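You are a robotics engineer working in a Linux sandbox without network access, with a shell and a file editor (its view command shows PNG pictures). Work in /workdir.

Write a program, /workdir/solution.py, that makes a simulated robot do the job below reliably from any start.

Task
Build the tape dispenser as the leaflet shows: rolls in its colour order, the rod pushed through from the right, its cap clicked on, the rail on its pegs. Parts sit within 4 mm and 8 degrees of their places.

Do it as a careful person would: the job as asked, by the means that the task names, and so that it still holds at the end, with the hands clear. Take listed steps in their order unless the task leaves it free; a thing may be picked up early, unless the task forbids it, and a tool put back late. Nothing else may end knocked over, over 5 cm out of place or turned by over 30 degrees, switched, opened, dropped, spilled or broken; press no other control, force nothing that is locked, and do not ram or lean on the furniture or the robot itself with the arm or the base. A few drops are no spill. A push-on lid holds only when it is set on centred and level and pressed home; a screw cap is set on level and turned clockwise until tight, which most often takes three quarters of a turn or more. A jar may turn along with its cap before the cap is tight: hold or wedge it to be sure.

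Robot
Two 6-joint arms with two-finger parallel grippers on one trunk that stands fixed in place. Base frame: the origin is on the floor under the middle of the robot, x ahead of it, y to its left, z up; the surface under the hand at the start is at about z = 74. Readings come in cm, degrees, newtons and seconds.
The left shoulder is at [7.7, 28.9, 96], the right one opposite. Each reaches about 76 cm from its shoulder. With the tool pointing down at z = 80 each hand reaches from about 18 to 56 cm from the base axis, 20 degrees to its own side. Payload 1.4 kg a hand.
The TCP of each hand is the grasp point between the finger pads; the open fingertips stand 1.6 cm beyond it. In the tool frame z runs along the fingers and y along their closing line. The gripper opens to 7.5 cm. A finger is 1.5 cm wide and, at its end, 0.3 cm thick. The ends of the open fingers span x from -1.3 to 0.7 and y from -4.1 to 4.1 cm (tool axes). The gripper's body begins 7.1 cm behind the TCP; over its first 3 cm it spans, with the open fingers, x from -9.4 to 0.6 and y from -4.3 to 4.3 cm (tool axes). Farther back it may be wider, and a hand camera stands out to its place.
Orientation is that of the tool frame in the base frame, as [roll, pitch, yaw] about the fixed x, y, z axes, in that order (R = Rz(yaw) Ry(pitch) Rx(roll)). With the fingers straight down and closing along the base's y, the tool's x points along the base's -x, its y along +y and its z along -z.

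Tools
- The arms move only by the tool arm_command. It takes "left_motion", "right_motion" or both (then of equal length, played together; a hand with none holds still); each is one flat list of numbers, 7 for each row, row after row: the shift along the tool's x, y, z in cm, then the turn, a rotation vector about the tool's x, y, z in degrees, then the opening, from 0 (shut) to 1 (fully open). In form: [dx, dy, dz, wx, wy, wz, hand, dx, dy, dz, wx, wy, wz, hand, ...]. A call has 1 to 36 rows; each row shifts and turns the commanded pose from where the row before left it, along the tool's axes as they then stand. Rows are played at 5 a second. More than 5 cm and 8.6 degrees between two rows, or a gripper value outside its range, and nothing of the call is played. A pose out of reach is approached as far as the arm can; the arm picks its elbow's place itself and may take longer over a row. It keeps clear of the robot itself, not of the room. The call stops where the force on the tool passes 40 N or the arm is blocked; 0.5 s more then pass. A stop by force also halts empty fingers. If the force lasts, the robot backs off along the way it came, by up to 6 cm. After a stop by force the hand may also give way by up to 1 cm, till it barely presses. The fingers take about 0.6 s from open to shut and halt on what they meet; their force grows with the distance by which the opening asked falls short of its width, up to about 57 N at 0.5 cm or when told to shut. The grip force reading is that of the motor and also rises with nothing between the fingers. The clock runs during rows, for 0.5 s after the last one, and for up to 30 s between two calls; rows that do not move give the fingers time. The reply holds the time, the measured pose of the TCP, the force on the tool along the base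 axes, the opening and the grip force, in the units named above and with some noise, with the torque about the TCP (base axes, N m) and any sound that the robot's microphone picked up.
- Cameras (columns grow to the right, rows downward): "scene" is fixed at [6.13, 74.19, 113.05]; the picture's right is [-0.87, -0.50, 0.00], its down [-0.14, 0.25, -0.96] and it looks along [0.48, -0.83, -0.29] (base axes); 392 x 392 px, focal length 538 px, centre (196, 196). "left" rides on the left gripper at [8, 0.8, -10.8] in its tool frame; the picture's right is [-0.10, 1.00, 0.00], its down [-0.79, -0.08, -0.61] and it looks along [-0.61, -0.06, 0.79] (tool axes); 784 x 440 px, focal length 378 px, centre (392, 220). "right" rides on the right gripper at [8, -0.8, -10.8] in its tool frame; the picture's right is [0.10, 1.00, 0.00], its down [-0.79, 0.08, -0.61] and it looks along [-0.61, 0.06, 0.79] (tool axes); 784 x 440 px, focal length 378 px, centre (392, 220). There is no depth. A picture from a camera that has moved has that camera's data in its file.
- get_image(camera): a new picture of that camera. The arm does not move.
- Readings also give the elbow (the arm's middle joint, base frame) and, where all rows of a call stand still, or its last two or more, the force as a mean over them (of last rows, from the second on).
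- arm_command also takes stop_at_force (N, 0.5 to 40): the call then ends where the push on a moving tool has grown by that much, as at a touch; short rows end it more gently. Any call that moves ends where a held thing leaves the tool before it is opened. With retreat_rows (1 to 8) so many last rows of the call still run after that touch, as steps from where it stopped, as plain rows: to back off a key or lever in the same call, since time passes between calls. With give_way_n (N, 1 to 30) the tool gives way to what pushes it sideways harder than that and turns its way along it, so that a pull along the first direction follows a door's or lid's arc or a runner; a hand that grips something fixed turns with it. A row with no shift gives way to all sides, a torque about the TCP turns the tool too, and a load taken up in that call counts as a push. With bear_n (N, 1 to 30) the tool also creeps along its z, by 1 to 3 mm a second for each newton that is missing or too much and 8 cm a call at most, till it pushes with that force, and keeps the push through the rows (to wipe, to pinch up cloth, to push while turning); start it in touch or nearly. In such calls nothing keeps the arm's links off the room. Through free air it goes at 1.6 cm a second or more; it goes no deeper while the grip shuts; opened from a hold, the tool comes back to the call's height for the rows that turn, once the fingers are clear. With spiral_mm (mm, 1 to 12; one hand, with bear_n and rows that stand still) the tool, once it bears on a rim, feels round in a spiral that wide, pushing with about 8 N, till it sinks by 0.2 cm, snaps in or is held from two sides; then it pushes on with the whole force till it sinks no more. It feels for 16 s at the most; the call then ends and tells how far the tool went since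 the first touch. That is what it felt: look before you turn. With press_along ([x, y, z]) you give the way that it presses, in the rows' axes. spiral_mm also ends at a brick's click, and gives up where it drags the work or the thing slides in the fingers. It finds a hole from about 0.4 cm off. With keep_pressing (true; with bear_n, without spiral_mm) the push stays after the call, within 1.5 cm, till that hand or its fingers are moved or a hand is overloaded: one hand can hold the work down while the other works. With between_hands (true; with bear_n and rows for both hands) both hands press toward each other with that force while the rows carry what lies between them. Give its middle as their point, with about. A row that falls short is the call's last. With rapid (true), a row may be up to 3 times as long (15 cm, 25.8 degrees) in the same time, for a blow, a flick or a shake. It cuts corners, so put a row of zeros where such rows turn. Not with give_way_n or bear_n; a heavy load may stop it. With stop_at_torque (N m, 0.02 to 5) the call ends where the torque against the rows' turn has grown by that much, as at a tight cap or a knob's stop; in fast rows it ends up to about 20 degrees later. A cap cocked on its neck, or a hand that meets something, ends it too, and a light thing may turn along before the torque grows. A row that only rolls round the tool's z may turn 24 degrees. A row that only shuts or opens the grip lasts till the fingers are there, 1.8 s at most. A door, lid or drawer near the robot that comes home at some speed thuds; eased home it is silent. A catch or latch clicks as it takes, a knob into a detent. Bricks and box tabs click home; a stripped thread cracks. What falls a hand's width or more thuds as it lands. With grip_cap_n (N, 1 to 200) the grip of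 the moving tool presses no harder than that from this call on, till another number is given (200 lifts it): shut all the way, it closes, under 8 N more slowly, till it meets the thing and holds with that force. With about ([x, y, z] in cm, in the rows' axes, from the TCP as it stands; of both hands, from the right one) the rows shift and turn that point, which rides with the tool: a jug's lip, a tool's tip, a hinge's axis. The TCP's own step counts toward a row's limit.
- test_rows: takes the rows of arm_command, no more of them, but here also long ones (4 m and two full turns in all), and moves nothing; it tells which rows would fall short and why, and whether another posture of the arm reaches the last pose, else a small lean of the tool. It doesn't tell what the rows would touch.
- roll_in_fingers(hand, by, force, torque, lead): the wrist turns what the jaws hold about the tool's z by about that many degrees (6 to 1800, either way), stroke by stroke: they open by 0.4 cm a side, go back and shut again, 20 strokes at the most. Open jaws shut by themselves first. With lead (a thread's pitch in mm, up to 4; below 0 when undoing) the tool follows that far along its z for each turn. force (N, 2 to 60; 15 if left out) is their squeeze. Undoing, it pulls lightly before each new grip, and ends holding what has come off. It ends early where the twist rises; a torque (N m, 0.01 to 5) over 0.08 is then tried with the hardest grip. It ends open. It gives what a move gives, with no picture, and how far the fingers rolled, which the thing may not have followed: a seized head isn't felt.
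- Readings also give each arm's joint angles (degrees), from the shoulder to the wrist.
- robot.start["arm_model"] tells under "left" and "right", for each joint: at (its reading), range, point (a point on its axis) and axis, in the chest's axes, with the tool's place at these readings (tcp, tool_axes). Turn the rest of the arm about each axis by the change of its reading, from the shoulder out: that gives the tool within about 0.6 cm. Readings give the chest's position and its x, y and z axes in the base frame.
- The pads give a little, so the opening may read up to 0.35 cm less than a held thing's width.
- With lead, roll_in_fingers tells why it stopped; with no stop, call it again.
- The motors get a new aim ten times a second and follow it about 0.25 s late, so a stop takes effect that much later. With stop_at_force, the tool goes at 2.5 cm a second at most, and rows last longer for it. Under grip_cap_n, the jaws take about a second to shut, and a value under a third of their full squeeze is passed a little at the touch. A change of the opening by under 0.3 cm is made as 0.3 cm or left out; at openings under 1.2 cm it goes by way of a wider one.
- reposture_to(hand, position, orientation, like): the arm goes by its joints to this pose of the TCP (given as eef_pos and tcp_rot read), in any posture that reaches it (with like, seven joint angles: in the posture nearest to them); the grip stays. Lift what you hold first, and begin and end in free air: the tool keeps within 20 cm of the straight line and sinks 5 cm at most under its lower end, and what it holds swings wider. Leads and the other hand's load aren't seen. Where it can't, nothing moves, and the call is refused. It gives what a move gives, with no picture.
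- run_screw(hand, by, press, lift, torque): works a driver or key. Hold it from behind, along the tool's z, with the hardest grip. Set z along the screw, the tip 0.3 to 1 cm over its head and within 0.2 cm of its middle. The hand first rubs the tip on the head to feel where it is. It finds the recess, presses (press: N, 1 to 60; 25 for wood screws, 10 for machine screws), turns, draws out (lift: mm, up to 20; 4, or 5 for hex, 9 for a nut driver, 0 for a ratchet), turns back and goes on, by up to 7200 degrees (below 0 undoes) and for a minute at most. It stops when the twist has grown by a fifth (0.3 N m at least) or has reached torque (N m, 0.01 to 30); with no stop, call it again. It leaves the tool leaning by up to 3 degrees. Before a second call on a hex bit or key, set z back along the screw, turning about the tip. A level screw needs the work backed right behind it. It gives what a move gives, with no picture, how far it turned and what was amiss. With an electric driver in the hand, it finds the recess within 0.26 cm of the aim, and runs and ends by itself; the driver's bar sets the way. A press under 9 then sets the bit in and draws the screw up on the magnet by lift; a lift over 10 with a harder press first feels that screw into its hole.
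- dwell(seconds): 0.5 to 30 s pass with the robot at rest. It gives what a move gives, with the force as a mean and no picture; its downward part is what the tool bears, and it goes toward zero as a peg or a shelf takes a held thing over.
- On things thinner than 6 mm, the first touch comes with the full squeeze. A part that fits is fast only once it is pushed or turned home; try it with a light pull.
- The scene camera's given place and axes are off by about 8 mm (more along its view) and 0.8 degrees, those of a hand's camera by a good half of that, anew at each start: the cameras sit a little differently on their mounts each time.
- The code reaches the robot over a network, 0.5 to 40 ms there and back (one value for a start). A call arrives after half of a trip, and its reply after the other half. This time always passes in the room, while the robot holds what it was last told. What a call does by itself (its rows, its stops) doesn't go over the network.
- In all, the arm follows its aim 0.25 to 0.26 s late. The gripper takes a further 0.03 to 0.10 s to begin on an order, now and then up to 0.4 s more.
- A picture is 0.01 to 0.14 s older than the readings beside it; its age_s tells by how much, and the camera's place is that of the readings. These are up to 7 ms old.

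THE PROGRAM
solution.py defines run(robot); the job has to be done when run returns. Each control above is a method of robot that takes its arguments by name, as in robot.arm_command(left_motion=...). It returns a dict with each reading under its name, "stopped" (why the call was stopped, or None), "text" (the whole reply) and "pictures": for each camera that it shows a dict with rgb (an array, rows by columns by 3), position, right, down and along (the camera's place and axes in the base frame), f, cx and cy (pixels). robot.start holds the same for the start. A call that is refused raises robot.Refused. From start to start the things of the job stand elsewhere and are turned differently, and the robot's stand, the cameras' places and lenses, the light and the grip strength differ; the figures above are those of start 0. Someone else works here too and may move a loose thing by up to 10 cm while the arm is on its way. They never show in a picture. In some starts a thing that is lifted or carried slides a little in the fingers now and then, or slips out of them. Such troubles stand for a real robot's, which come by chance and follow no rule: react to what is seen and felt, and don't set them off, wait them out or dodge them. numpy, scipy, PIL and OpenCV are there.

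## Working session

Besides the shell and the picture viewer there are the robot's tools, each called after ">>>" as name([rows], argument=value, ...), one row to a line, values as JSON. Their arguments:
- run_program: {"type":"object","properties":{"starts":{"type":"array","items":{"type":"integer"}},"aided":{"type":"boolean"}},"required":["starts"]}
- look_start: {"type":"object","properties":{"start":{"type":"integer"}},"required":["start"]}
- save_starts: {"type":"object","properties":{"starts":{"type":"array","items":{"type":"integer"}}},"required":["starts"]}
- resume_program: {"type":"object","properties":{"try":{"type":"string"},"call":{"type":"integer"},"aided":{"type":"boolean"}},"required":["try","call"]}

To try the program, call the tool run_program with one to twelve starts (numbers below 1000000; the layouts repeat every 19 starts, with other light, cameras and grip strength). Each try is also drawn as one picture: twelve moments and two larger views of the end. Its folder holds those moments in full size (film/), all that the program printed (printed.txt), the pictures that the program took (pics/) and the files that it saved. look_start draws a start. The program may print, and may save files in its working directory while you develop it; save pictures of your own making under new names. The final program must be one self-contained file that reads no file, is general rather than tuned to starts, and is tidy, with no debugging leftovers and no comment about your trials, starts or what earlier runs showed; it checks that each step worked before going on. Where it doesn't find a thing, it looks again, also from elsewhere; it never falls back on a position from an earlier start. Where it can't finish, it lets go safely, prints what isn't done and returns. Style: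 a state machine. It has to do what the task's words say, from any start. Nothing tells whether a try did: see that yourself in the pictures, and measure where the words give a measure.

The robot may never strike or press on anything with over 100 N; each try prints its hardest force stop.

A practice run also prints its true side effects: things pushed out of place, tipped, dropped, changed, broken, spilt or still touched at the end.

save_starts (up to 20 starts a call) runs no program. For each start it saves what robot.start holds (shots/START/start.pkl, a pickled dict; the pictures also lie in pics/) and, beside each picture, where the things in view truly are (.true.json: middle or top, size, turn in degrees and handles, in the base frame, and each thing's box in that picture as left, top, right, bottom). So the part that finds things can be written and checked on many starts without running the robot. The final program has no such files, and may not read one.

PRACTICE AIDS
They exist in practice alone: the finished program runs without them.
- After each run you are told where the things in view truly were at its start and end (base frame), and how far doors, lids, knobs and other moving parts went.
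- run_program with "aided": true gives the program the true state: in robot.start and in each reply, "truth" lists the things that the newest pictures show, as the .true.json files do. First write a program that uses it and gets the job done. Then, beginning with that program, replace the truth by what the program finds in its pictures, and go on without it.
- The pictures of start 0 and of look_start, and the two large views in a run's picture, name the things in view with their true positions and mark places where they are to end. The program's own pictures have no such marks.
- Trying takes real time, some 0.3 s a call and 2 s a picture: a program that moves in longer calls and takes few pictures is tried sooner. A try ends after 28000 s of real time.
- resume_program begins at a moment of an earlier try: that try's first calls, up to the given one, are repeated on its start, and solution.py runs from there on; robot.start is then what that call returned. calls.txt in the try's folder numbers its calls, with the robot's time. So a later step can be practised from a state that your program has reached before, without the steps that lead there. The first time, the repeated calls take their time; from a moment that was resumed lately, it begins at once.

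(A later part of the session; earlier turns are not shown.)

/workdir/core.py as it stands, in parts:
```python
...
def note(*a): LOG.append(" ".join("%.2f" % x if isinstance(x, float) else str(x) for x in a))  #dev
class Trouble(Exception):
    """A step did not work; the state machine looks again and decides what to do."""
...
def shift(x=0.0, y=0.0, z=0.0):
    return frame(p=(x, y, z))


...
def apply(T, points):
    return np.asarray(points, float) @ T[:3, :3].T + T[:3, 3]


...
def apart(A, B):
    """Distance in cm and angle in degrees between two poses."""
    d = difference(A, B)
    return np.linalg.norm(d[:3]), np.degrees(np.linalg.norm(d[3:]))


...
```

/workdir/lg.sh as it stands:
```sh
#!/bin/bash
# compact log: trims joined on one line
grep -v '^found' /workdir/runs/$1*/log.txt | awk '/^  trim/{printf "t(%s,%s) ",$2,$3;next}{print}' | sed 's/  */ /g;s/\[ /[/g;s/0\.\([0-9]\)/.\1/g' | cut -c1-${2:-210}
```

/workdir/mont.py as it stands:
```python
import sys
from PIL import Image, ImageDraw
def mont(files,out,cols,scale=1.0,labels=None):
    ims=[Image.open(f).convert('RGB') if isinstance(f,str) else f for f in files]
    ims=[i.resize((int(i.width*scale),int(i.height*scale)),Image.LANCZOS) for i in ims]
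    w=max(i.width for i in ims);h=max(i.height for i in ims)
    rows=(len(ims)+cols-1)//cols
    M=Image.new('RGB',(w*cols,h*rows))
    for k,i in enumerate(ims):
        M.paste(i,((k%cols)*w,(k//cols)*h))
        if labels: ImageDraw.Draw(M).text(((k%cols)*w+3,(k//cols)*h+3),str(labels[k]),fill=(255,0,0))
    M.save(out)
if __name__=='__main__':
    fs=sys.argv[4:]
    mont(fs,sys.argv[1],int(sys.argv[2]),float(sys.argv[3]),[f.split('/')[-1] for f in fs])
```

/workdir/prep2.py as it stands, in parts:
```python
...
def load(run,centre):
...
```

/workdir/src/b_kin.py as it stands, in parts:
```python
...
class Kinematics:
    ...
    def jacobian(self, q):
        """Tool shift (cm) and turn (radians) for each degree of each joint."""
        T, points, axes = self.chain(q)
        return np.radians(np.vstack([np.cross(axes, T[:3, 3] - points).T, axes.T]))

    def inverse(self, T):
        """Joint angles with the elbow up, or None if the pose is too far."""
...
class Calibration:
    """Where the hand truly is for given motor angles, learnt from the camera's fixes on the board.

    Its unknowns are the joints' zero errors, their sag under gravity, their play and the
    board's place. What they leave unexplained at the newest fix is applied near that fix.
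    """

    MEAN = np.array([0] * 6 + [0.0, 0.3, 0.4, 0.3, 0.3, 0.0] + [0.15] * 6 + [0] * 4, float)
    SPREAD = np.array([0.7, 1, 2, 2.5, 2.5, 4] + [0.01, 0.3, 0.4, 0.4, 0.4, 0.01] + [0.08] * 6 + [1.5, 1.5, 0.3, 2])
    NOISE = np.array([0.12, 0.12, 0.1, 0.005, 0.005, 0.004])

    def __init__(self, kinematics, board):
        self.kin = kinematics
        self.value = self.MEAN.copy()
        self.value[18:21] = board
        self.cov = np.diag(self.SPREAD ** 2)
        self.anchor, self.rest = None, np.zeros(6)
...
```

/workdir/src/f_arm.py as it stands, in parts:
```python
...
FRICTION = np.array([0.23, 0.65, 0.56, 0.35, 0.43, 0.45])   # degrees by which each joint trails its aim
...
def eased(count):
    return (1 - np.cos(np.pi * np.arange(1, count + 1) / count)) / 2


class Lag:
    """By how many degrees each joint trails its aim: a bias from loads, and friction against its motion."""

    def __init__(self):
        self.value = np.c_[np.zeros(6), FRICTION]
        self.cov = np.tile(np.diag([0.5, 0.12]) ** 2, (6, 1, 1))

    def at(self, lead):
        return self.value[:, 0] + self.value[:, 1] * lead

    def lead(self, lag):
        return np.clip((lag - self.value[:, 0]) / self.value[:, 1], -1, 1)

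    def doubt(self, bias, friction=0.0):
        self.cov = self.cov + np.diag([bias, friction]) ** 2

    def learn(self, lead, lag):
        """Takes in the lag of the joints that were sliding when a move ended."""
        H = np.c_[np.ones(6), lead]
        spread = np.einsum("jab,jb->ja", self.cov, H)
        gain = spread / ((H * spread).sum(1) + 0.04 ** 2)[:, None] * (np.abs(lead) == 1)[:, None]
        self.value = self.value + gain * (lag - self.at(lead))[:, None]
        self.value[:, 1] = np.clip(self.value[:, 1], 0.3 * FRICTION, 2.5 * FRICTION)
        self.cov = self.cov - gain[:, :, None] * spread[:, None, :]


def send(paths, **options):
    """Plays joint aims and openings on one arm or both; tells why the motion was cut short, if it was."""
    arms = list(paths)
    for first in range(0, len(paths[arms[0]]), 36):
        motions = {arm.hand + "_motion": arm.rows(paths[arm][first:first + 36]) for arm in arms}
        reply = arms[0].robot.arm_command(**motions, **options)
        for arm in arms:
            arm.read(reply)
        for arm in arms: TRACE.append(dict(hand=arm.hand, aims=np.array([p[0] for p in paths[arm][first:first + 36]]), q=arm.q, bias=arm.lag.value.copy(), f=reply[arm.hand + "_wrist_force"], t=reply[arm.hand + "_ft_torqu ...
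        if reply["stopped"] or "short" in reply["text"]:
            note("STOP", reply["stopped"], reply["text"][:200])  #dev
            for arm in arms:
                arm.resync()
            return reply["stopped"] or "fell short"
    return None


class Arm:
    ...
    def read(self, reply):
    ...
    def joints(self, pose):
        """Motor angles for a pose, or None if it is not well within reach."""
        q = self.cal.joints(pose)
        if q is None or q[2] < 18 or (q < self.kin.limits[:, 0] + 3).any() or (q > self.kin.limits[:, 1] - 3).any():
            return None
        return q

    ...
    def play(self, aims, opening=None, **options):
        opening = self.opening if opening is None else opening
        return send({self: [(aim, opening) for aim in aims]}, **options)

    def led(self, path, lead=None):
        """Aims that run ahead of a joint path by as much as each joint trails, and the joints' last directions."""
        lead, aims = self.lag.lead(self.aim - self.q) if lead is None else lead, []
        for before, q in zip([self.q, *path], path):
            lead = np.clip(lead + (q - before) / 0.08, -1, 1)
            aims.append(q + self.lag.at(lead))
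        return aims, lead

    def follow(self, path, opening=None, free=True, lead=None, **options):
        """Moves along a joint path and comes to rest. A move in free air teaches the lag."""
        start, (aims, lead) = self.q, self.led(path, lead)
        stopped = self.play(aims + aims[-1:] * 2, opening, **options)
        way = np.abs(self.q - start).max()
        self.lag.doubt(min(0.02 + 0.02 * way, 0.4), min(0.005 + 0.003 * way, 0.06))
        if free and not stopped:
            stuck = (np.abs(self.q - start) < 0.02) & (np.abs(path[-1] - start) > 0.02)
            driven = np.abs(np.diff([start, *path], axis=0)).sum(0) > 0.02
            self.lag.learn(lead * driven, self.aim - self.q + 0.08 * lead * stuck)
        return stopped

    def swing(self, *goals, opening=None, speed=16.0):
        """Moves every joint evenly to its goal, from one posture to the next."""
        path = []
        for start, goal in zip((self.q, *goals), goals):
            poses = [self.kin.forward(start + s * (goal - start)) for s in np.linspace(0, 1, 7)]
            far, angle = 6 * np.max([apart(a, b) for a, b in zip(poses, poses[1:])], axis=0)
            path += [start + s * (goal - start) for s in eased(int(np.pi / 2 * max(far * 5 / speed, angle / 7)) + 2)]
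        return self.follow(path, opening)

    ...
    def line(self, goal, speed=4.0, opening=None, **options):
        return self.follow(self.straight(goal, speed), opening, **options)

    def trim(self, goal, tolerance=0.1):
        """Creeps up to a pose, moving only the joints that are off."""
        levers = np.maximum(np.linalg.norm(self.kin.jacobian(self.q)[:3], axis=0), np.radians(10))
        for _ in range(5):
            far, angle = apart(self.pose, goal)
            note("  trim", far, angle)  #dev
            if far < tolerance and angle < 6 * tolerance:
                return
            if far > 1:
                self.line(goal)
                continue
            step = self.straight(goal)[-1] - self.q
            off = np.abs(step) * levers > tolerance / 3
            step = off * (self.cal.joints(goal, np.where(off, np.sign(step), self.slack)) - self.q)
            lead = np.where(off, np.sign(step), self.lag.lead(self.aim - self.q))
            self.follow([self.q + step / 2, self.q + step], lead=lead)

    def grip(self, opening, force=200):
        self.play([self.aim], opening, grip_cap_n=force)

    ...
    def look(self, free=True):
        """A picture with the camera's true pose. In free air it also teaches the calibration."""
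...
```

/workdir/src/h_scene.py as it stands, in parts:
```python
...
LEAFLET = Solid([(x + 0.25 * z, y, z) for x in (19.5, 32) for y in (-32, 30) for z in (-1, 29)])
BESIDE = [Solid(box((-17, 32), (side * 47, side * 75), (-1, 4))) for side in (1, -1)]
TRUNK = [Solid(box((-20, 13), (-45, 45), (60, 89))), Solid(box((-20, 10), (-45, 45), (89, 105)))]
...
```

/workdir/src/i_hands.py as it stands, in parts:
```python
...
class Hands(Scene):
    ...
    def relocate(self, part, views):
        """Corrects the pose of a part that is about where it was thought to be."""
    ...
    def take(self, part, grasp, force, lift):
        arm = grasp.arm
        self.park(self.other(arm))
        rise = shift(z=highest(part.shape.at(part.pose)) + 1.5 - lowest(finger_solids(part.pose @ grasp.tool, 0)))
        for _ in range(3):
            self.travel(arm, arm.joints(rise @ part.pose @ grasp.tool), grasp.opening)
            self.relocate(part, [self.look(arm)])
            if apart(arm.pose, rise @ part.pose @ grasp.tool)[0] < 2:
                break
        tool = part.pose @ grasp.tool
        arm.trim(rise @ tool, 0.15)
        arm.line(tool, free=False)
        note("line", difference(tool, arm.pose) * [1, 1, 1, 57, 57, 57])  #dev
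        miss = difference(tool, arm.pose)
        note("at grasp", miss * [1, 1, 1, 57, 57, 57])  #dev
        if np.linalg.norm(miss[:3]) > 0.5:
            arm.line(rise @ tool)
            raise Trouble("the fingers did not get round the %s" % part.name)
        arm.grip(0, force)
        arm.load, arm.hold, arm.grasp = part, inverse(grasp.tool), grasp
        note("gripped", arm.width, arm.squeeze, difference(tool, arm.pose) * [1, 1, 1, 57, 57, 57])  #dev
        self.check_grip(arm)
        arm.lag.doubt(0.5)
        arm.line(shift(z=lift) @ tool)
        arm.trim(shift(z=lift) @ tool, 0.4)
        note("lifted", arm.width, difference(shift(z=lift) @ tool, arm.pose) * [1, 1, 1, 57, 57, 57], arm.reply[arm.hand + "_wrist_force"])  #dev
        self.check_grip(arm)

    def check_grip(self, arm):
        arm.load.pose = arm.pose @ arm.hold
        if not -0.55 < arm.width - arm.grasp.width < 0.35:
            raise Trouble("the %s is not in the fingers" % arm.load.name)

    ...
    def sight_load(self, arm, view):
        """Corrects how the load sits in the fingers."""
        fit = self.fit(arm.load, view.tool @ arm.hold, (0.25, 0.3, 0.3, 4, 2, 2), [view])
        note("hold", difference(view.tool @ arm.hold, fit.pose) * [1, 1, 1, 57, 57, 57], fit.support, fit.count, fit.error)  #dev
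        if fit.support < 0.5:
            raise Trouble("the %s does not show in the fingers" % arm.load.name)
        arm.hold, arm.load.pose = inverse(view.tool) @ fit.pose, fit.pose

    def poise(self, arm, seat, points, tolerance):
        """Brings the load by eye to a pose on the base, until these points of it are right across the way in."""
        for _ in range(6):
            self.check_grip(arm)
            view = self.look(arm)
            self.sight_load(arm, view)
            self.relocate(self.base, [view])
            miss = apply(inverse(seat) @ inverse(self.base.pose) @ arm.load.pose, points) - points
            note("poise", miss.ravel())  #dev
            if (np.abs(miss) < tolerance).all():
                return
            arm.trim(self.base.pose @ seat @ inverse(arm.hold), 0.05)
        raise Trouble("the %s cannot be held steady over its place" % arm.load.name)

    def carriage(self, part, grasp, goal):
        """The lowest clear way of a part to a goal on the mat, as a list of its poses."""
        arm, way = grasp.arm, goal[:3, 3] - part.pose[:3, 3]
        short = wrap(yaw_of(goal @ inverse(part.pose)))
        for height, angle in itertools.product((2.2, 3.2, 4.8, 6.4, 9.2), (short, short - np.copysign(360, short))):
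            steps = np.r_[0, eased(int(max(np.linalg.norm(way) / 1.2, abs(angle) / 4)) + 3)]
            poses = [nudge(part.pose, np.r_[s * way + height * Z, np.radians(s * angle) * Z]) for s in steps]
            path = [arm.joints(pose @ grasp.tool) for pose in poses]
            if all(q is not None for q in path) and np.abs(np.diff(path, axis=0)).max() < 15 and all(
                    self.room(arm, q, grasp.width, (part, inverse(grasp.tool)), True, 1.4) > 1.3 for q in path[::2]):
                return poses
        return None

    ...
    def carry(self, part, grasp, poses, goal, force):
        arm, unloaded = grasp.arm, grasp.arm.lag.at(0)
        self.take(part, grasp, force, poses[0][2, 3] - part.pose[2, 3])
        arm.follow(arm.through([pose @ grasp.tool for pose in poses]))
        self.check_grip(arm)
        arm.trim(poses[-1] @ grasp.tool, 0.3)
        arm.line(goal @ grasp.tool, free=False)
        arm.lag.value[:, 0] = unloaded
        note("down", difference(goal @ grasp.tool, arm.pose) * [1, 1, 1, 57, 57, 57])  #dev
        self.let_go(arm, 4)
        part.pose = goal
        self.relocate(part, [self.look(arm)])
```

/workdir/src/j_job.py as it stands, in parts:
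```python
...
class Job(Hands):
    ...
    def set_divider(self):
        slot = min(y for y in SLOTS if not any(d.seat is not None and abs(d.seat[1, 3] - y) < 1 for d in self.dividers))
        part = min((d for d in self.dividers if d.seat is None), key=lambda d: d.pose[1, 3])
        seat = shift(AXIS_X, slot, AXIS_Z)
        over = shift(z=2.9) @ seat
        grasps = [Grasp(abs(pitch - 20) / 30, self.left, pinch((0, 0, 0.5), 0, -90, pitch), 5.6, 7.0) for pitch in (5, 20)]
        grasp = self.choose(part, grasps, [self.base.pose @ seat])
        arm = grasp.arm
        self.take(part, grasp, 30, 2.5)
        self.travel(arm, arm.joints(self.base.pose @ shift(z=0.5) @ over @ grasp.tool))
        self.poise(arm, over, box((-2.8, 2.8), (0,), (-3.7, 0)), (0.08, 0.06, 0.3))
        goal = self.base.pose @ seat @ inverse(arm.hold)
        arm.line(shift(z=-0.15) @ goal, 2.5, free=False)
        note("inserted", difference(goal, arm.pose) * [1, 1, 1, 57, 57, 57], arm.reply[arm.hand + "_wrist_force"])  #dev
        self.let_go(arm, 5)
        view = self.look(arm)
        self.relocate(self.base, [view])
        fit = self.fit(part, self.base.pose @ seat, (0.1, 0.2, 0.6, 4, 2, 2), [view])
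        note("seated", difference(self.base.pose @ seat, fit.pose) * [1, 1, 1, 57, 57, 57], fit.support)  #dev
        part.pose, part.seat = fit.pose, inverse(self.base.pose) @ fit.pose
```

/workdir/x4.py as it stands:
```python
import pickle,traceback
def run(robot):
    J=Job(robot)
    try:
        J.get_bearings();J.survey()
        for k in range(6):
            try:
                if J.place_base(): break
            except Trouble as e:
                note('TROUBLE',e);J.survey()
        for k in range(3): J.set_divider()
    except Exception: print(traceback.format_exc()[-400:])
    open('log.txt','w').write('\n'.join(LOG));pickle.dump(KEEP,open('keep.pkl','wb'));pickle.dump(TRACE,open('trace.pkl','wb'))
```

View /workdir/v/a.png

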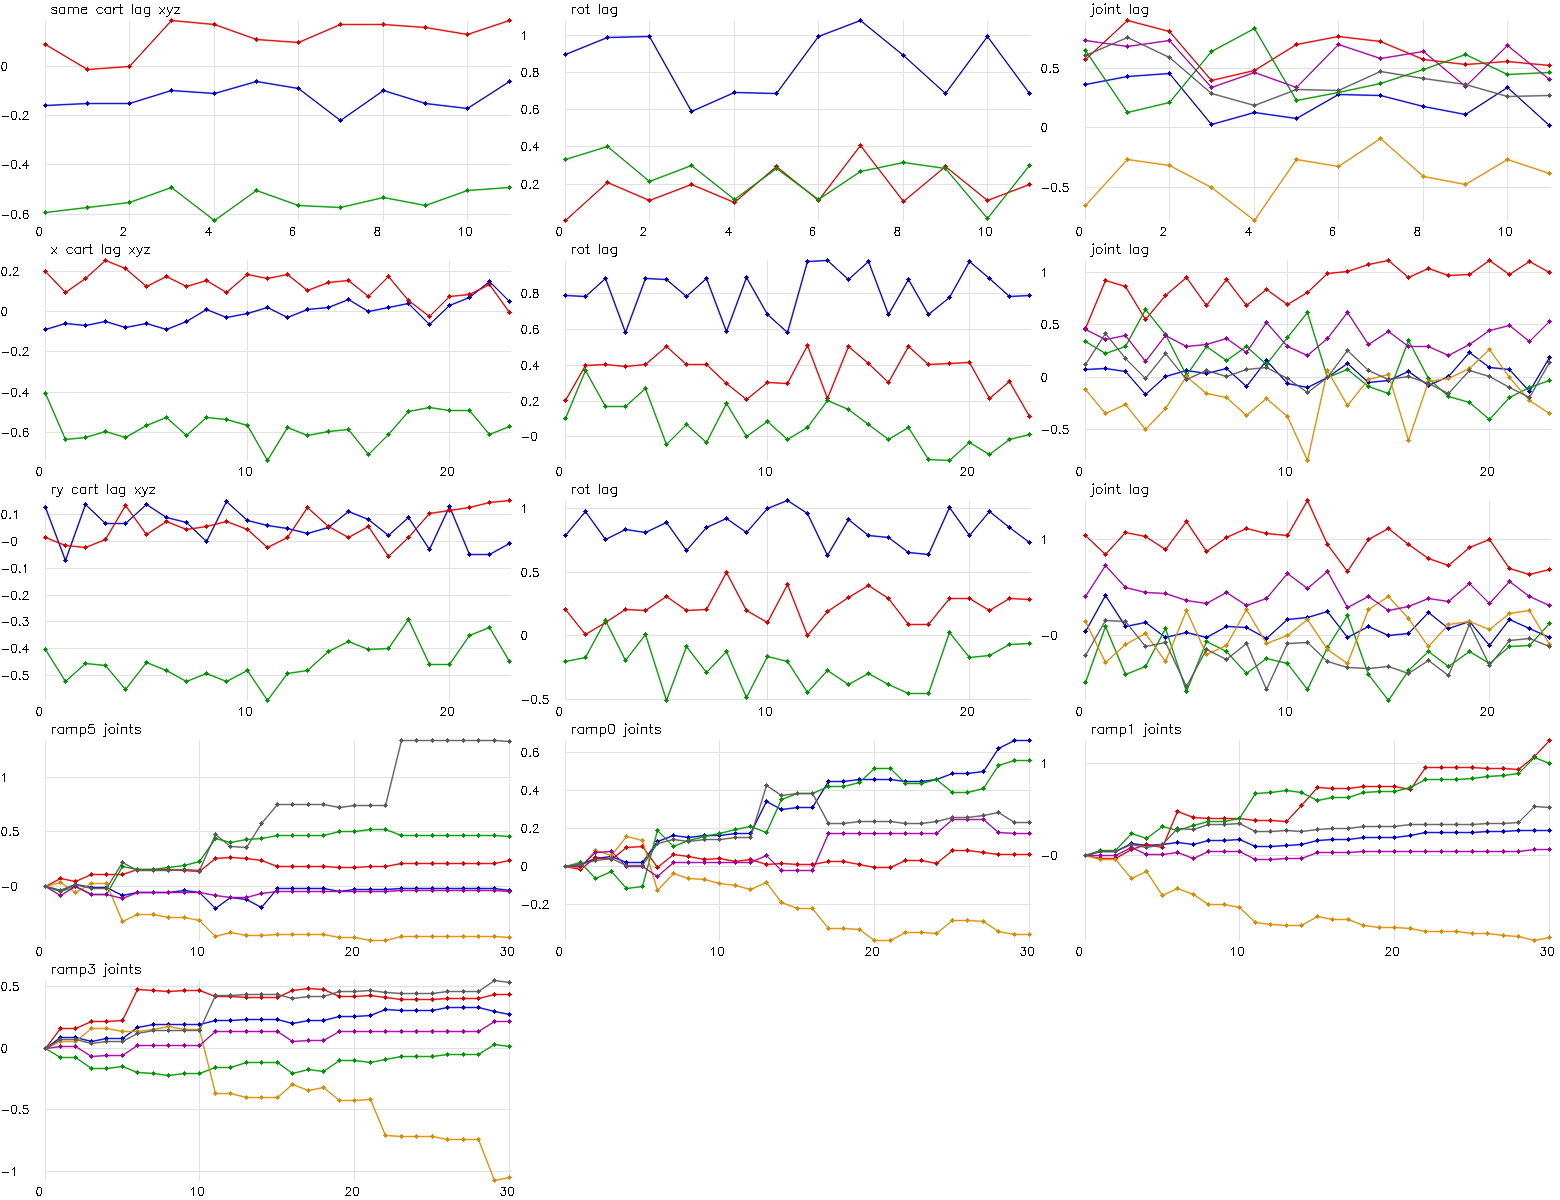

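```bash
cd /workdir && python3 - <<'E'
p='src/f_arm.py';s=open(p).read()
a=s.index('class Lag:');b=s.index('def send(')
s=s[:a]+'''class Lag:
    """By how many degrees each joint trails its aim: a bias from loads, and friction against its motion."""

    SCATTER = np.array([0.05] * 3 + [0.0027] * 3)   # of the tool, from one stop to the next

    def __init__(self):
        self.bias, self.friction = np.zeros(6), FRICTION.copy()
        self.cov = np.diag(np.repeat([0.5, 0.12], 6)) ** 2

    def at(self, lead):
        return self.bias + self.friction * lead

    def lead(self, lag):
        return np.clip((lag - self.bias) / self.friction, -1, 1)

    def doubt(self, bias, friction=0.0):
        self.cov = self.cov + np.diag(np.repeat([bias, friction], 6)) ** 2

    def learn(self, lead, lag, jacobian):
        """Takes in the lag of the joints that were sliding when a move ended."""
        spread = np.linalg.pinv(jacobian) * self.SCATTER
        scatter, sliding = spread @ spread.T, np.abs(lead) == 1
        self.cov[:6, :6] += 0.2 * scatter
        H = np.c_[np.eye(6), np.diag(lead)][sliding]
        gain = self.cov @ H.T @ np.linalg.inv(H @ self.cov @ H.T + (scatter + 0.002 * np.eye(6))[sliding][:, sliding])
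        step = gain @ (lag - self.at(lead))[sliding]
        self.bias, self.friction = self.bias + step[:6], np.clip(self.friction + step[6:], 0.3 * FRICTION, 2.5 * FRICTION)
        self.cov = self.cov - gain @ H @ self.cov


'''+s[b:]
s=s.replace("bias=arm.lag.value.copy()","bias=np.c_[arm.lag.bias, arm.lag.friction]")
a=s.index('    def follow(');b=s.index('    def swing(')
s=s[:a]+'''    def follow(self, path, opening=None, free=True, **options):
        """Moves along a joint path and comes to rest. A move in free air teaches the lag."""
        start, (aims, lead) = self.q, self.led(path)
        stopped = self.play(aims + aims[-1:], opening, **options)
        way = np.abs(self.q - start).max()
        self.lag.doubt(min(0.01 + 0.015 * way, 0.4), min(0.005 + 0.003 * way, 0.06))
        if free and not stopped:
            driven = ((path[-1] - np.array([start, *path])) * lead).max(0) > 0.7
            self.lag.learn(lead * driven, self.aim - self.q, self.kin.jacobian(self.q))
        return stopped

'''+s[b:]
s=s.replace('''    def led(self, path, lead=None):''','''    def led(self, path):''').replace("lead, aims = self.lag.lead(self.aim - self.q) if lead is None else lead, []","lead, aims = self.lag.lead(self.aim - self.q), []")
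a=s.index('    def trim(');b=s.index('    def grip(')
s=s[:a]+'''    def arrive(self, goal, way=-1.5 * Z):
        """Comes to a pose along a way, with a run-up for every joint: only that makes the stop repeatable."""
        start, end = (self.cal.joints(pose) for pose in (shift(*-way) @ goal, goal))
        if start is None or end is None:
            raise Trouble("a move is out of reach")
        side = np.where(end - start > -0.2, 1, -1)
        run, end = side * np.maximum(np.abs(end - start), 1.0), self.cal.joints(goal, side)
        back = end - run - self.q
        path = [self.q + s * back for s in eased(int(np.abs(back).max() / 2) + 2)]
        return self.follow(path + [end - s * run for s in np.linspace(1, 0, 5)])

'''+s[b:]
open(p,'w').write(s)
p='src/b_kin.py';s=open(p).read()
s=s.replace("[0.15] * 6 + [0] * 4","[0.18, 0, 0, 0, 0.04, 0.04] + [0] * 4").replace("+ [0.08] * 6 + [1.5","+ [0.06, 0.02, 0.02, 0.02, 0.05, 0.05]\n                      + [1.5")
open(p,'w').write(s)
p='src/i_hands.py';s=open(p).read()
s=s.replace("arm.trim(rise @ tool, 0.15)","arm.arrive(rise @ tool)")
s=s.replace("        arm.trim(shift(z=lift) @ tool, 0.4)\n","        arm.reach(shift(z=lift) @ tool, 0.5)\n")
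s=s.replace("        arm.line(shift(z=lift) @ tool)\n","")
s=s.replace("arm.trim(poses[-1] @ grasp.tool, 0.3)","arm.reach(poses[-1] @ grasp.tool, 0.4)")
s=s.replace("arm.lag.value[:, 0] = unloaded","arm.lag.bias = unloaded")
a=s.index('    def poise(');b=s.index('    def carriage(')
s=s[:a]+'''    def poise(self, arm, seat, points, tolerance, way=-1.5 * Z):
        """Brings the load by eye to a pose on the base, until these points of it are right across the way in."""
        def miss():
            return np.abs((apply(inverse(self.base.pose @ seat) @ arm.pose @ arm.hold, points) - points) / tolerance).max()

        for attempt in range(6):
            self.check_grip(arm)
            view = self.look(arm)
            self.sight_load(arm, view)
            self.relocate(self.base, [view])
            note("poise", (apply(inverse(self.base.pose @ seat) @ arm.pose @ arm.hold, points) - points).ravel())  #dev
            if attempt and miss() < 1 + 0.15 * attempt:
                return
            for _ in range(4):
                arm.arrive(self.base.pose @ seat @ inverse(arm.hold), way)
                note("  trim", miss(), 0)  #dev
                if miss() < 0.9:
                    break
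        raise Trouble("the %s cannot be held steady over its place" % arm.load.name)

'''+s[b:]
open(p,'w').write(s)
p='src/f_arm.py';s=open(p).read()
s=s.replace('''    def arrive(''','''    def reach(self, goal, tolerance):
        """Goes straight to a pose in free air, again if a load makes the hand fall short of it."""
        for _ in range(4):
            if apart(self.pose, goal)[0] > tolerance:
                self.line(goal)

    def arrive(''')
open(p,'w').write(s)
p='src/h_scene.py';s=open(p).read()
s=s.replace("(side * 47, side * 75), (-1, 4))","(side * 47, side * 75), (-1, 6))")
open(p,'w').write(s)
p='src/j_job.py';s=open(p).read()
s=s.replace("over = shift(z=2.9) @ seat","over = shift(z=3.1) @ seat").replace("(0.08, 0.06, 0.3)","(0.1, 0.08, 0.3)")
open(p,'w').write(s)
E
sed -i 's/range(3): J.set/range(6): J.set/' x4.py; python3 build.py x4.py
```

```text
(no output)
```

>>> run_program(starts=[11])

```text
start 11: the program ran to its end; ended at 331 s after 160 calls; force stops 0; side effects: none; picture: runs/019_start11/film.png
truly, at the start (base frame, cm): dispenser base middle [38.6, 6.0, 76.8], turned -90.0 degrees; divider middle [41.3, 43.0, 78.5], turned -90.0 degrees; divider middle [41.3, 39.0, 78.5], turned -90.0 degrees; divider middle [41.3, 35.0, 78.5], turned -90.0 degrees; divider middle [41.3, 31.0, 78.5], turned -90.0 degrees; divider middle [41.3, 27.0, 78.5], turned -90.0 degrees; divider middle [41.3, 23.0, 78.5], turned -90.0 degrees; washi tape middle [27.7, -22.7, 77.2], turned -180.0 degrees; washi tape middle [27.7, -33.9, 77.2], turned -180.0 degrees; washi tape middle [27.8, -11.5, 77.2], turned -180.0 degrees; washi tape middle [27.7, -28.3, 77.2], turned -180.0 degrees; washi tape middle [27.8, -17.1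, 77.2], turned -180.0 degrees; dispenser rod middle [45.7, -22.2, 76.2], turned -91.0 degrees; front rail middle [23.0, 17.5, 76.3], turned -81.0 degrees; end cap middle [28.3, 27.0, 76.2], turned -90.0 degrees; blue project board middle [33.3, 4.5, 75.1], turned -90.0 degrees
truly, at the end (base frame, cm): dispenser base middle [32.6, 3.0, 76.8], turned -90.0 degrees; divider middle [33.8, 11.5, 80.0], turned 89.0 degrees; divider middle [33.8, 8.1, 80.0], turned 90.0 degrees; divider middle [33.8, 4.4, 80.0], turned 90.0 degrees; divider middle [33.7, 1.3, 80.0], turned -90.0 degrees; divider middle [33.7, -1.9, 80.0], turned -90.0 degrees; divider middle [33.7, -5.5, 80.0], turned -90.0 degrees; washi tape middle [27.7, -22.7, 77.2], turned 177.0 degrees; washi tape middle [27.7, -33.9, 77.2], turned 177.0 degrees; washi tape middle [27.8, -11.5, 77.2], turned 177.0 degrees; washi tape middle [27.7, -28.3, 77.2], turned 177.0 degrees; washi tape middle [27.8, -17.1, 77.2], turned 177.0 degrees; dispenser rod middle [45.7, -22.2, 76.2], turned -100.0 degrees; front rail middle [23.0, 17.5, 76.3], turned -81.0 degrees; end cap middle [28.3, 27.0, 76.2], turned -90.0 degrees; blue project board middle [33.3, 4.5, 75.1], turned -90.0 degrees
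```

```bash
cd /workdir && ./lg.sh 019 150 | grep -v '^relocate base\|^look\|^at grasp\|^hold' | sed 's/look.*//' | tail -n +8
```

```text
site [-.52 -1.29 0. ] .61 .89
chose divider left .00 .00
relocate divider [-.02 -.01 -.02 -.07 -0. .52] .98 113
line [-.05 -.05 .02 -0. .04 -.08]
gripped 5.54 29.10 [-.13 -.04 -.02 -.01 .23 .3 ]
lifted 5.54 [.06 .02 .29 -.02 -.2 -.05] [.1, -.4, -2.0]
poise [.1 .15 .02 .07 .1 .02 .1 .08 .06 .07 .03 .06]
t(1.39,0) t(1.31,0) t(1.25,0) t(2.23,0) 
poise [-.06 .16 -.05 -.03 .16 -.05 -.06 .2 -.1 -.03 .2 -.1 ]
t(.51,0) 
poise [-.02 .04 -.01 -.01 -.02 -.01 -.02 .01 -.02 -.01 -.05 -.02]
inserted [-.06 -.03 .07 .28 -.32 .13] [2.3, -1.5, 3.6]
seated [-.08 .04 -.03 1.06 -.41 .29] .96
chose divider left .00 .00
relocate divider [-.01 -.01 -.02 .13 0. .25] .99 116
line [-.06 -.02 -.09 .07 .29 .26]
gripped 5.54 29.00 [-.09 -.04 -.26 -.01 .37 .29]
lifted 5.54 [-.02 .03 -.08 -.02 .09 .14] [.1, .2, -2.4]
poise [-.04 -.07 .73 -.09 -.1 .73 -.05 -.03 .8 -.09 -.06 .8 ]
t(1.37,0) t(1.76,0) t(2.24,0) t(1.12,0) 
poise [.16 .23 -.05 .17 .21 -.05 .16 .24 -.06 .17 .23 -.06]
t(.65,0) 
poise [-.15 -.03 -.02 -.15 -.01 -.02 -.15 -.03 -.02 -.15 -.01 -.02]
t(1.16,0) t(.95,0) t(1.47,0) t(1.27,0) 
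poise [-.1 .01 -.06 -.09 .01 -.06 -.1 .01 -.07 -.09 .01 -.07]
inserted [.03 -.05 .11 .19 .16 .14] [-.1, .0, 4.2]
seated [-.06 .17 -.02 -2.43 .02 -.12] .92
chose divider left .00 .00
relocate divider [-0. -.01 -.03 .05 -0. .1 ] .98 111
line [-.08 -.17 -.03 -.22 .15 .27]
gripped 5.54 29.80 [-.17 -.21 -.25 -.22 .32 .2 ]
lifted 5.54 [-.06 .01 -.18 .13 .07 -.02] [.6, -.8, -1.8]
poise [-.1 .08 -.02 -.16 -.03 -.02 -.1 .23 .09 -.17 .12 .08]
t(2.40,0) t(1.10,0) t(2.43,0) t(1.17,0) 
poise [-.04 -.02 -.15 .01 .05 -.15 -.04 -.1 -.22 .01 -.03 -.22]
t(.90,0) 
poise [-.05 .05 -.07 -.05 .04 -.07 -.05 .05 -.07 -.05 .04 -.07]
inserted [0. -.05 .13 .01 .06 .15] [.4, -.2, 3.9]
seated [-.09 -.05 -.25 -3.7 .5 .54] .86
chose divider left .00 .00
relocate divider [-0. -.02 0. .01 0. -.19] .88 143
line [.12 .04 .05 -.03 .3 .25]
gripped 5.54 29.70 [.1 .01 -.03 -.03 .29 .25]
lifted 5.54 [.01 .02 .04 .03 .01 .12] [3.4, .5, -3.3]
poise [-.19 -.04 .23 -.16 .03 .23 -.19 -.02 .19 -.16 .06 .19]
t(1.47,0) t(2.45,0) t(.88,0) 
poise [.01 .04 .06 .02 .04 .06 .01 .05 .04 .02 .06 .04]
inserted [.09 -.04 .14 -.06 -.1 .09] [1.8, -1.1, 4.6]
seated [-.02 -.26 -.17 1.11 .28 .65] .94
chose divider left .00 .00
relocate divider [-.02 -.06 -0. .17 -0. .15] .99 143
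line [-.13 -.07 .05 -.08 -.28 -.03]
gripped 5.54 29.10 [-.21 -.1 -.19 .2 .09 .22]
lifted 5.54 [-.16 -.07 -.05 .15 .09 .12] [-.1, -.7, -2.6]
poise [-.12 -.46 .24 -.13 -.32 .24 -.13 -.37 .25 -.13 -.23 .24]
t(1.86,0) t(1.74,0) t(1.51,0) t(.76,0) 
poise [-.04 .1 -.04 -.03 .09 -.04 -.04 .14 -.05 -.03 .13 -.05]
t(.80,0) 
poise [-.04 .06 -.1 -.02 .06 -.1 -.04 .04 -.12 -.02 .04 -.12]
inserted [.1 -.08 .15 -.2 -0. -.13] [1.6, -.6, 5.5]
seated [.01 -.05 -.01 .72 -.27 .04] .91
chose divider left .00 .00
relocate divider [-.03 -.03 -.01 .23 -0. .16] .78 143
line [.06 -.14 .01 -.03 -.21 0. ]
gripped 5.54 29.80 [.02 -.2 -.09 -.13 -.22 .01]
lifted 5.54 [-.1 -.08 -.22 .03 .03 .09] [-.5, -.6, -2.0]
poise [-.27 -.21 .81 -.25 -.14 .81 -.27 -.19 .78 -.25 -.12 .77]
t(.76,0) 
poise [-.03 .04 -0. -.02 .02 -0. -.03 .09 -.02 -.02 .07 -.02]
inserted [.05 -.06 .14 .17 .1 -.1 ] [-1.3, .4, 5.2]
seated [-.07 -.09 -.01 .63 -.14 -.26] .89
```

View /workdir/runs/019_start11/film.png

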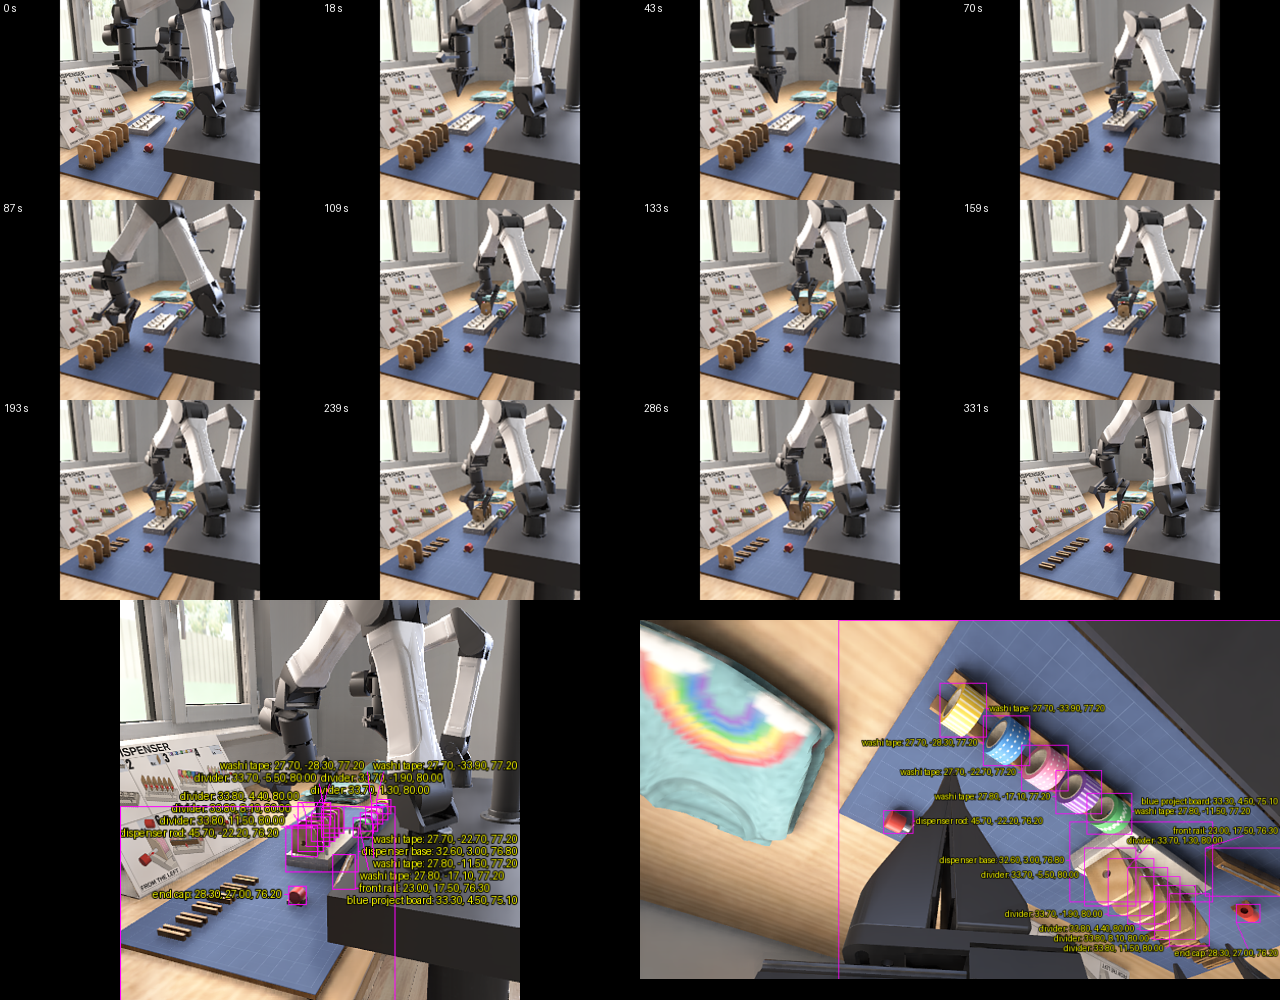

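```bash
cd /workdir && ./lg.sh 019 150 | grep -A3 '^inserted' | grep -o 'look [0-9]*' | tr '\n' ' '; python3 kv.py 019 2 1.0 22 27 31 35
```

```text
look 14 look 20 look 25 look 29 look 34 look 38 
```

View /workdir/v/a.png

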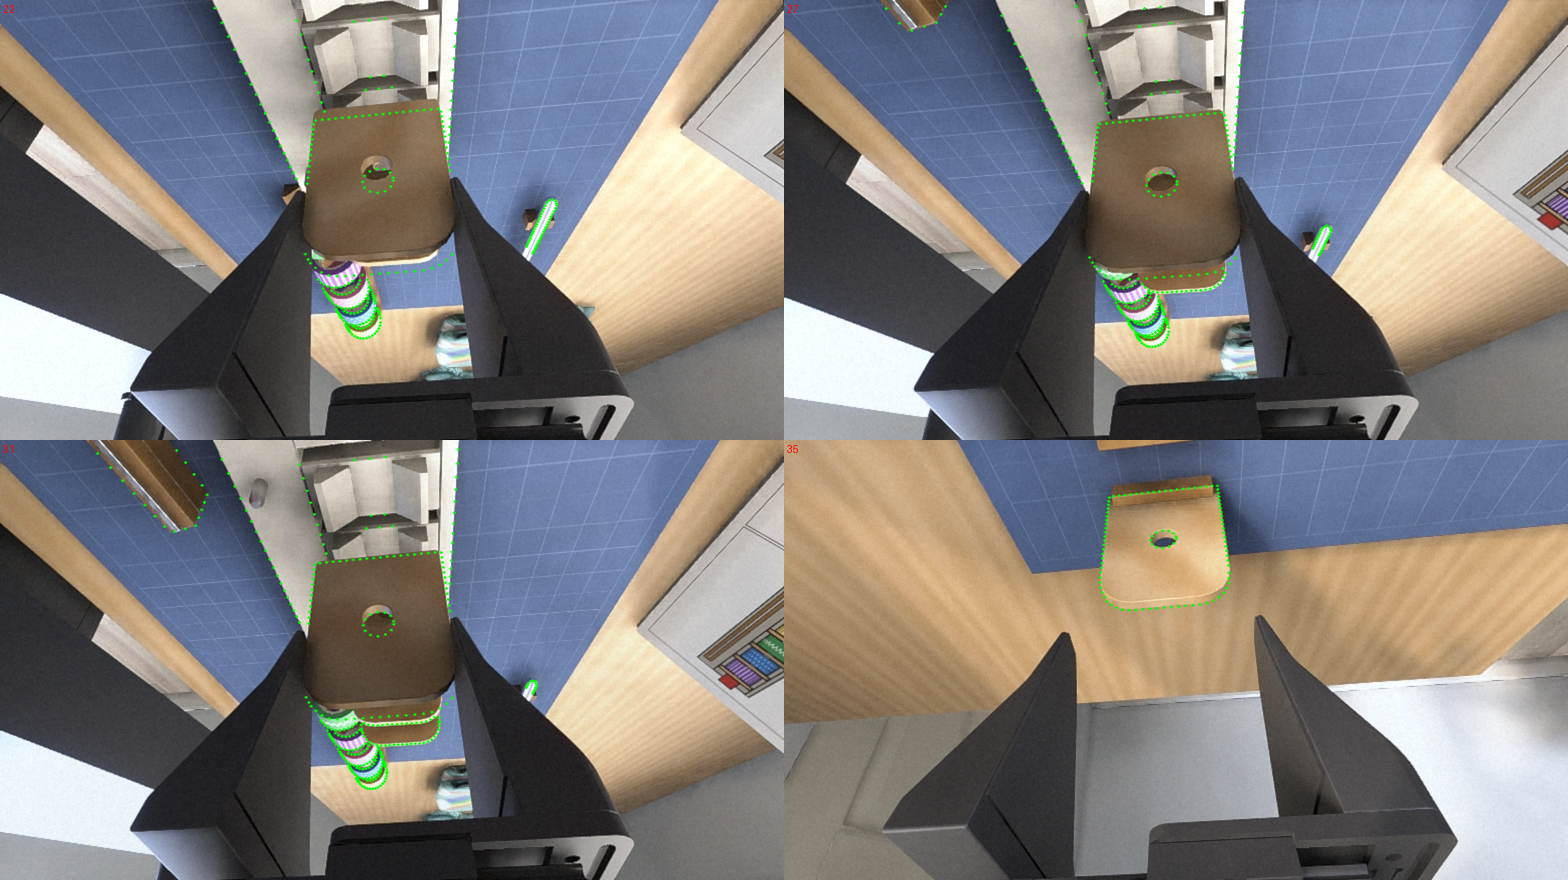

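```bash
cd /workdir && head -5 runs/019_start11/calls.txt | cut -c1-200; tail -3 runs/019_start11/calls.txt | cut -c1-200; ls runs/019_start11; du -sh runs; df -h /workdir | tail -1; cat dbg.py dims.py; python3 -c "
import pickle;s=pickle.load(open('shots/0/start.pkl','rb'));print(s.keys());print(s['arm_model']['left']);print(s['arm_model']['right']['range'])"
```

```text
1 1.8 s arm_command
2 1.9 s get_image
3 5.1 s arm_command
4 5.1 s get_image
5 7.6 s arm_command
158 328.6 s arm_command
159 330.7 s arm_command
160 330.7 s get_image
calls.txt
film
film.png
keep.pkl
log.txt
pics
printed.txt
solution.py
trace.pkl
794M	runs
/dev/vda        252G  2.8G   79G   4% /
from core import *
from PIL import Image
from mont import mont
import pickle,json
np.set_printoptions(precision=2,suppress=True,linewidth=200)
def rpy(a): return (spin(Z,a[2])@spin(Y,a[1])@spin(X,a[0]))[:3,:3]
def overlay(view,items,zoom=2,crop=None,others=(),pad=25):
    im=cv2.resize(view.raw.astype(np.uint8),None,fx=zoom,fy=zoom,interpolation=cv2.INTER_CUBIC)
    allp=[]
    for shape,pose in items:
        p,n,o=shape.edges(view,pose,others)
        if not len(p): continue
        uv=view.project(apply(pose,p));allp.append(uv)
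        off,sc=edge_candidates(view,shape.colours,uv,n,o,4)
        val=(sc*np.exp(-.5*(off/1.2)**2)).max(1)
        for q,w in zip(uv,val):
            cv2.circle(im,(int(round((q[0]*zoom-.5)*16)),int(round((q[1]*zoom-.5)*16))),20,(0,255,0) if w>0.2 else (255,0,255),-1,cv2.LINE_AA,4)
    if crop is True and allp:
        a=np.vstack(allp);lo=np.maximum(a.min(0)-pad,0);hi=a.max(0)+pad;crop=(*lo,*hi)
    if crop is not None and crop is not True:
        x0,y0,x1,y1=[int(c*zoom) for c in crop];im=im[y0:y1,x0:x1]
    return Image.fromarray(im)
def finger_shape(width,outer,inner,tip):
    b=[]
    for s in (1,-1):
        o=np.array(outer)*[1,s,1]+[0,s*width/2,0];i=np.array(inner)*[1,s,1]+[0,s*width/2,0];t=np.array(tip)*[1,s,1]+[0,s*width/2,0]
        b+= [(o[::-s],X),(i[::s],-s*Y),(t[::s],X)]
    return Shape('dark',[box((0,.1),(0,.1),(-30,-29))],borders=b,spacing=0.15)
from dbg import *
import sys
def score(shape,pose,views,others=(),w=0.9):
    t=n=0
    for v in views:
        p,nn,o=shape.edges(v,pose,others)
        if len(p):
            off,sc=edge_candidates(v,shape.colours,v.project(apply(pose,p)),nn,o,3)
            t+=(sc*np.exp(-.5*(off/w)**2)).max(1).sum();n+=len(p)
    return t/max(n,1)
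def tune(make,P,pose,views,spread,keys=None,others=(),steps=(0.08,0.04,0.02,0.01)):
    P=dict(P)
    for st in steps:
        if spread is not None: pose=Fit(make(P),pose,spread,views,others).pose
        w=max(0.8,st*20)
        best=score(make(P),pose,views,others,w)
        for k in keys or P:
            for sg in (1,-1):
                while True:
                    Q=dict(P);Q[k]+=sg*st;s=score(make(Q),pose,views,others,w)
                    if s<=best: break
                    best,P=s,Q
    print({k:round(v,2) for k,v in P.items()},'%.3f'%best,pose[:3,3],'%.2f'%yaw_of(pose))
    return P,pose
def rect(x0,x1,y0,y1,z): return closed(np.array([(x0,y0,z),(x1,y0,z),(x1,y1,z),(x0,y1,z)],float))
dict_keys(['stopped', 'text', 'time', 'left_eef_pos', 'left_tcp_rot', 'left_wrist_force', 'left_ft_torque', 'left_gripper_width', 'left_grip_force', 'left_joint angles', 'left_elbow', 'right_eef_pos', 'right_tcp_rot', 'right_wrist_force', 'right_ft_torque', 'right_gripper_width', 'right_grip_force', 'right_joint angles', 'right_elbow', 'chest position', 'chest axes', 'pictures', 'arm_model'])
{'at': [32.07, 17.29, 0.0, 85.69, 76.75, 89.46, 31.79], 'range': [[-148.0, 173.0], [-88.0, 118.0], [0.0, 0.0], [2.0, 175.0], [-88.0, 88.0], [2.0, 178.0], [-118.0, 118.0]], 'point': [[6.0, 30.0, -4.09], [7.69, 28.94, 0.0], [7.69, 28.94, 0.0], [14.34, 24.77, 25.21], [35.72, 11.38, 25.55], [39.09, 9.27, 18.17], [35.74, 11.33, 14.62]], 'axis': [[0.0, 0.0, -1.0], [0.5309, 0.8474, 0.0], [0.0, 0.0, 0.0], [0.5309, 0.8474, 0.0], [0.5309, 0.8474, 0.0], [0.8474, -0.5309, 0.0046], [0.0011, 0.0104, 0.9999]], 'slides': [False, False, False, False, False, False, False], 'tcp': [31.33, 11.21, 1.53], 'tool_axes': [[-1.0, 0.0049, 0.001], [0.0049, 0.9999, -0.0104], [-0.0011, -0.0104, -0.9999]]}
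[[-148.0, 173.0], [-88.0, 118.0], [0.0, 0.0], [2.0, 175.0], [-88.0, 88.0], [2.0, 178.0], [-118.0, 118.0]]
```

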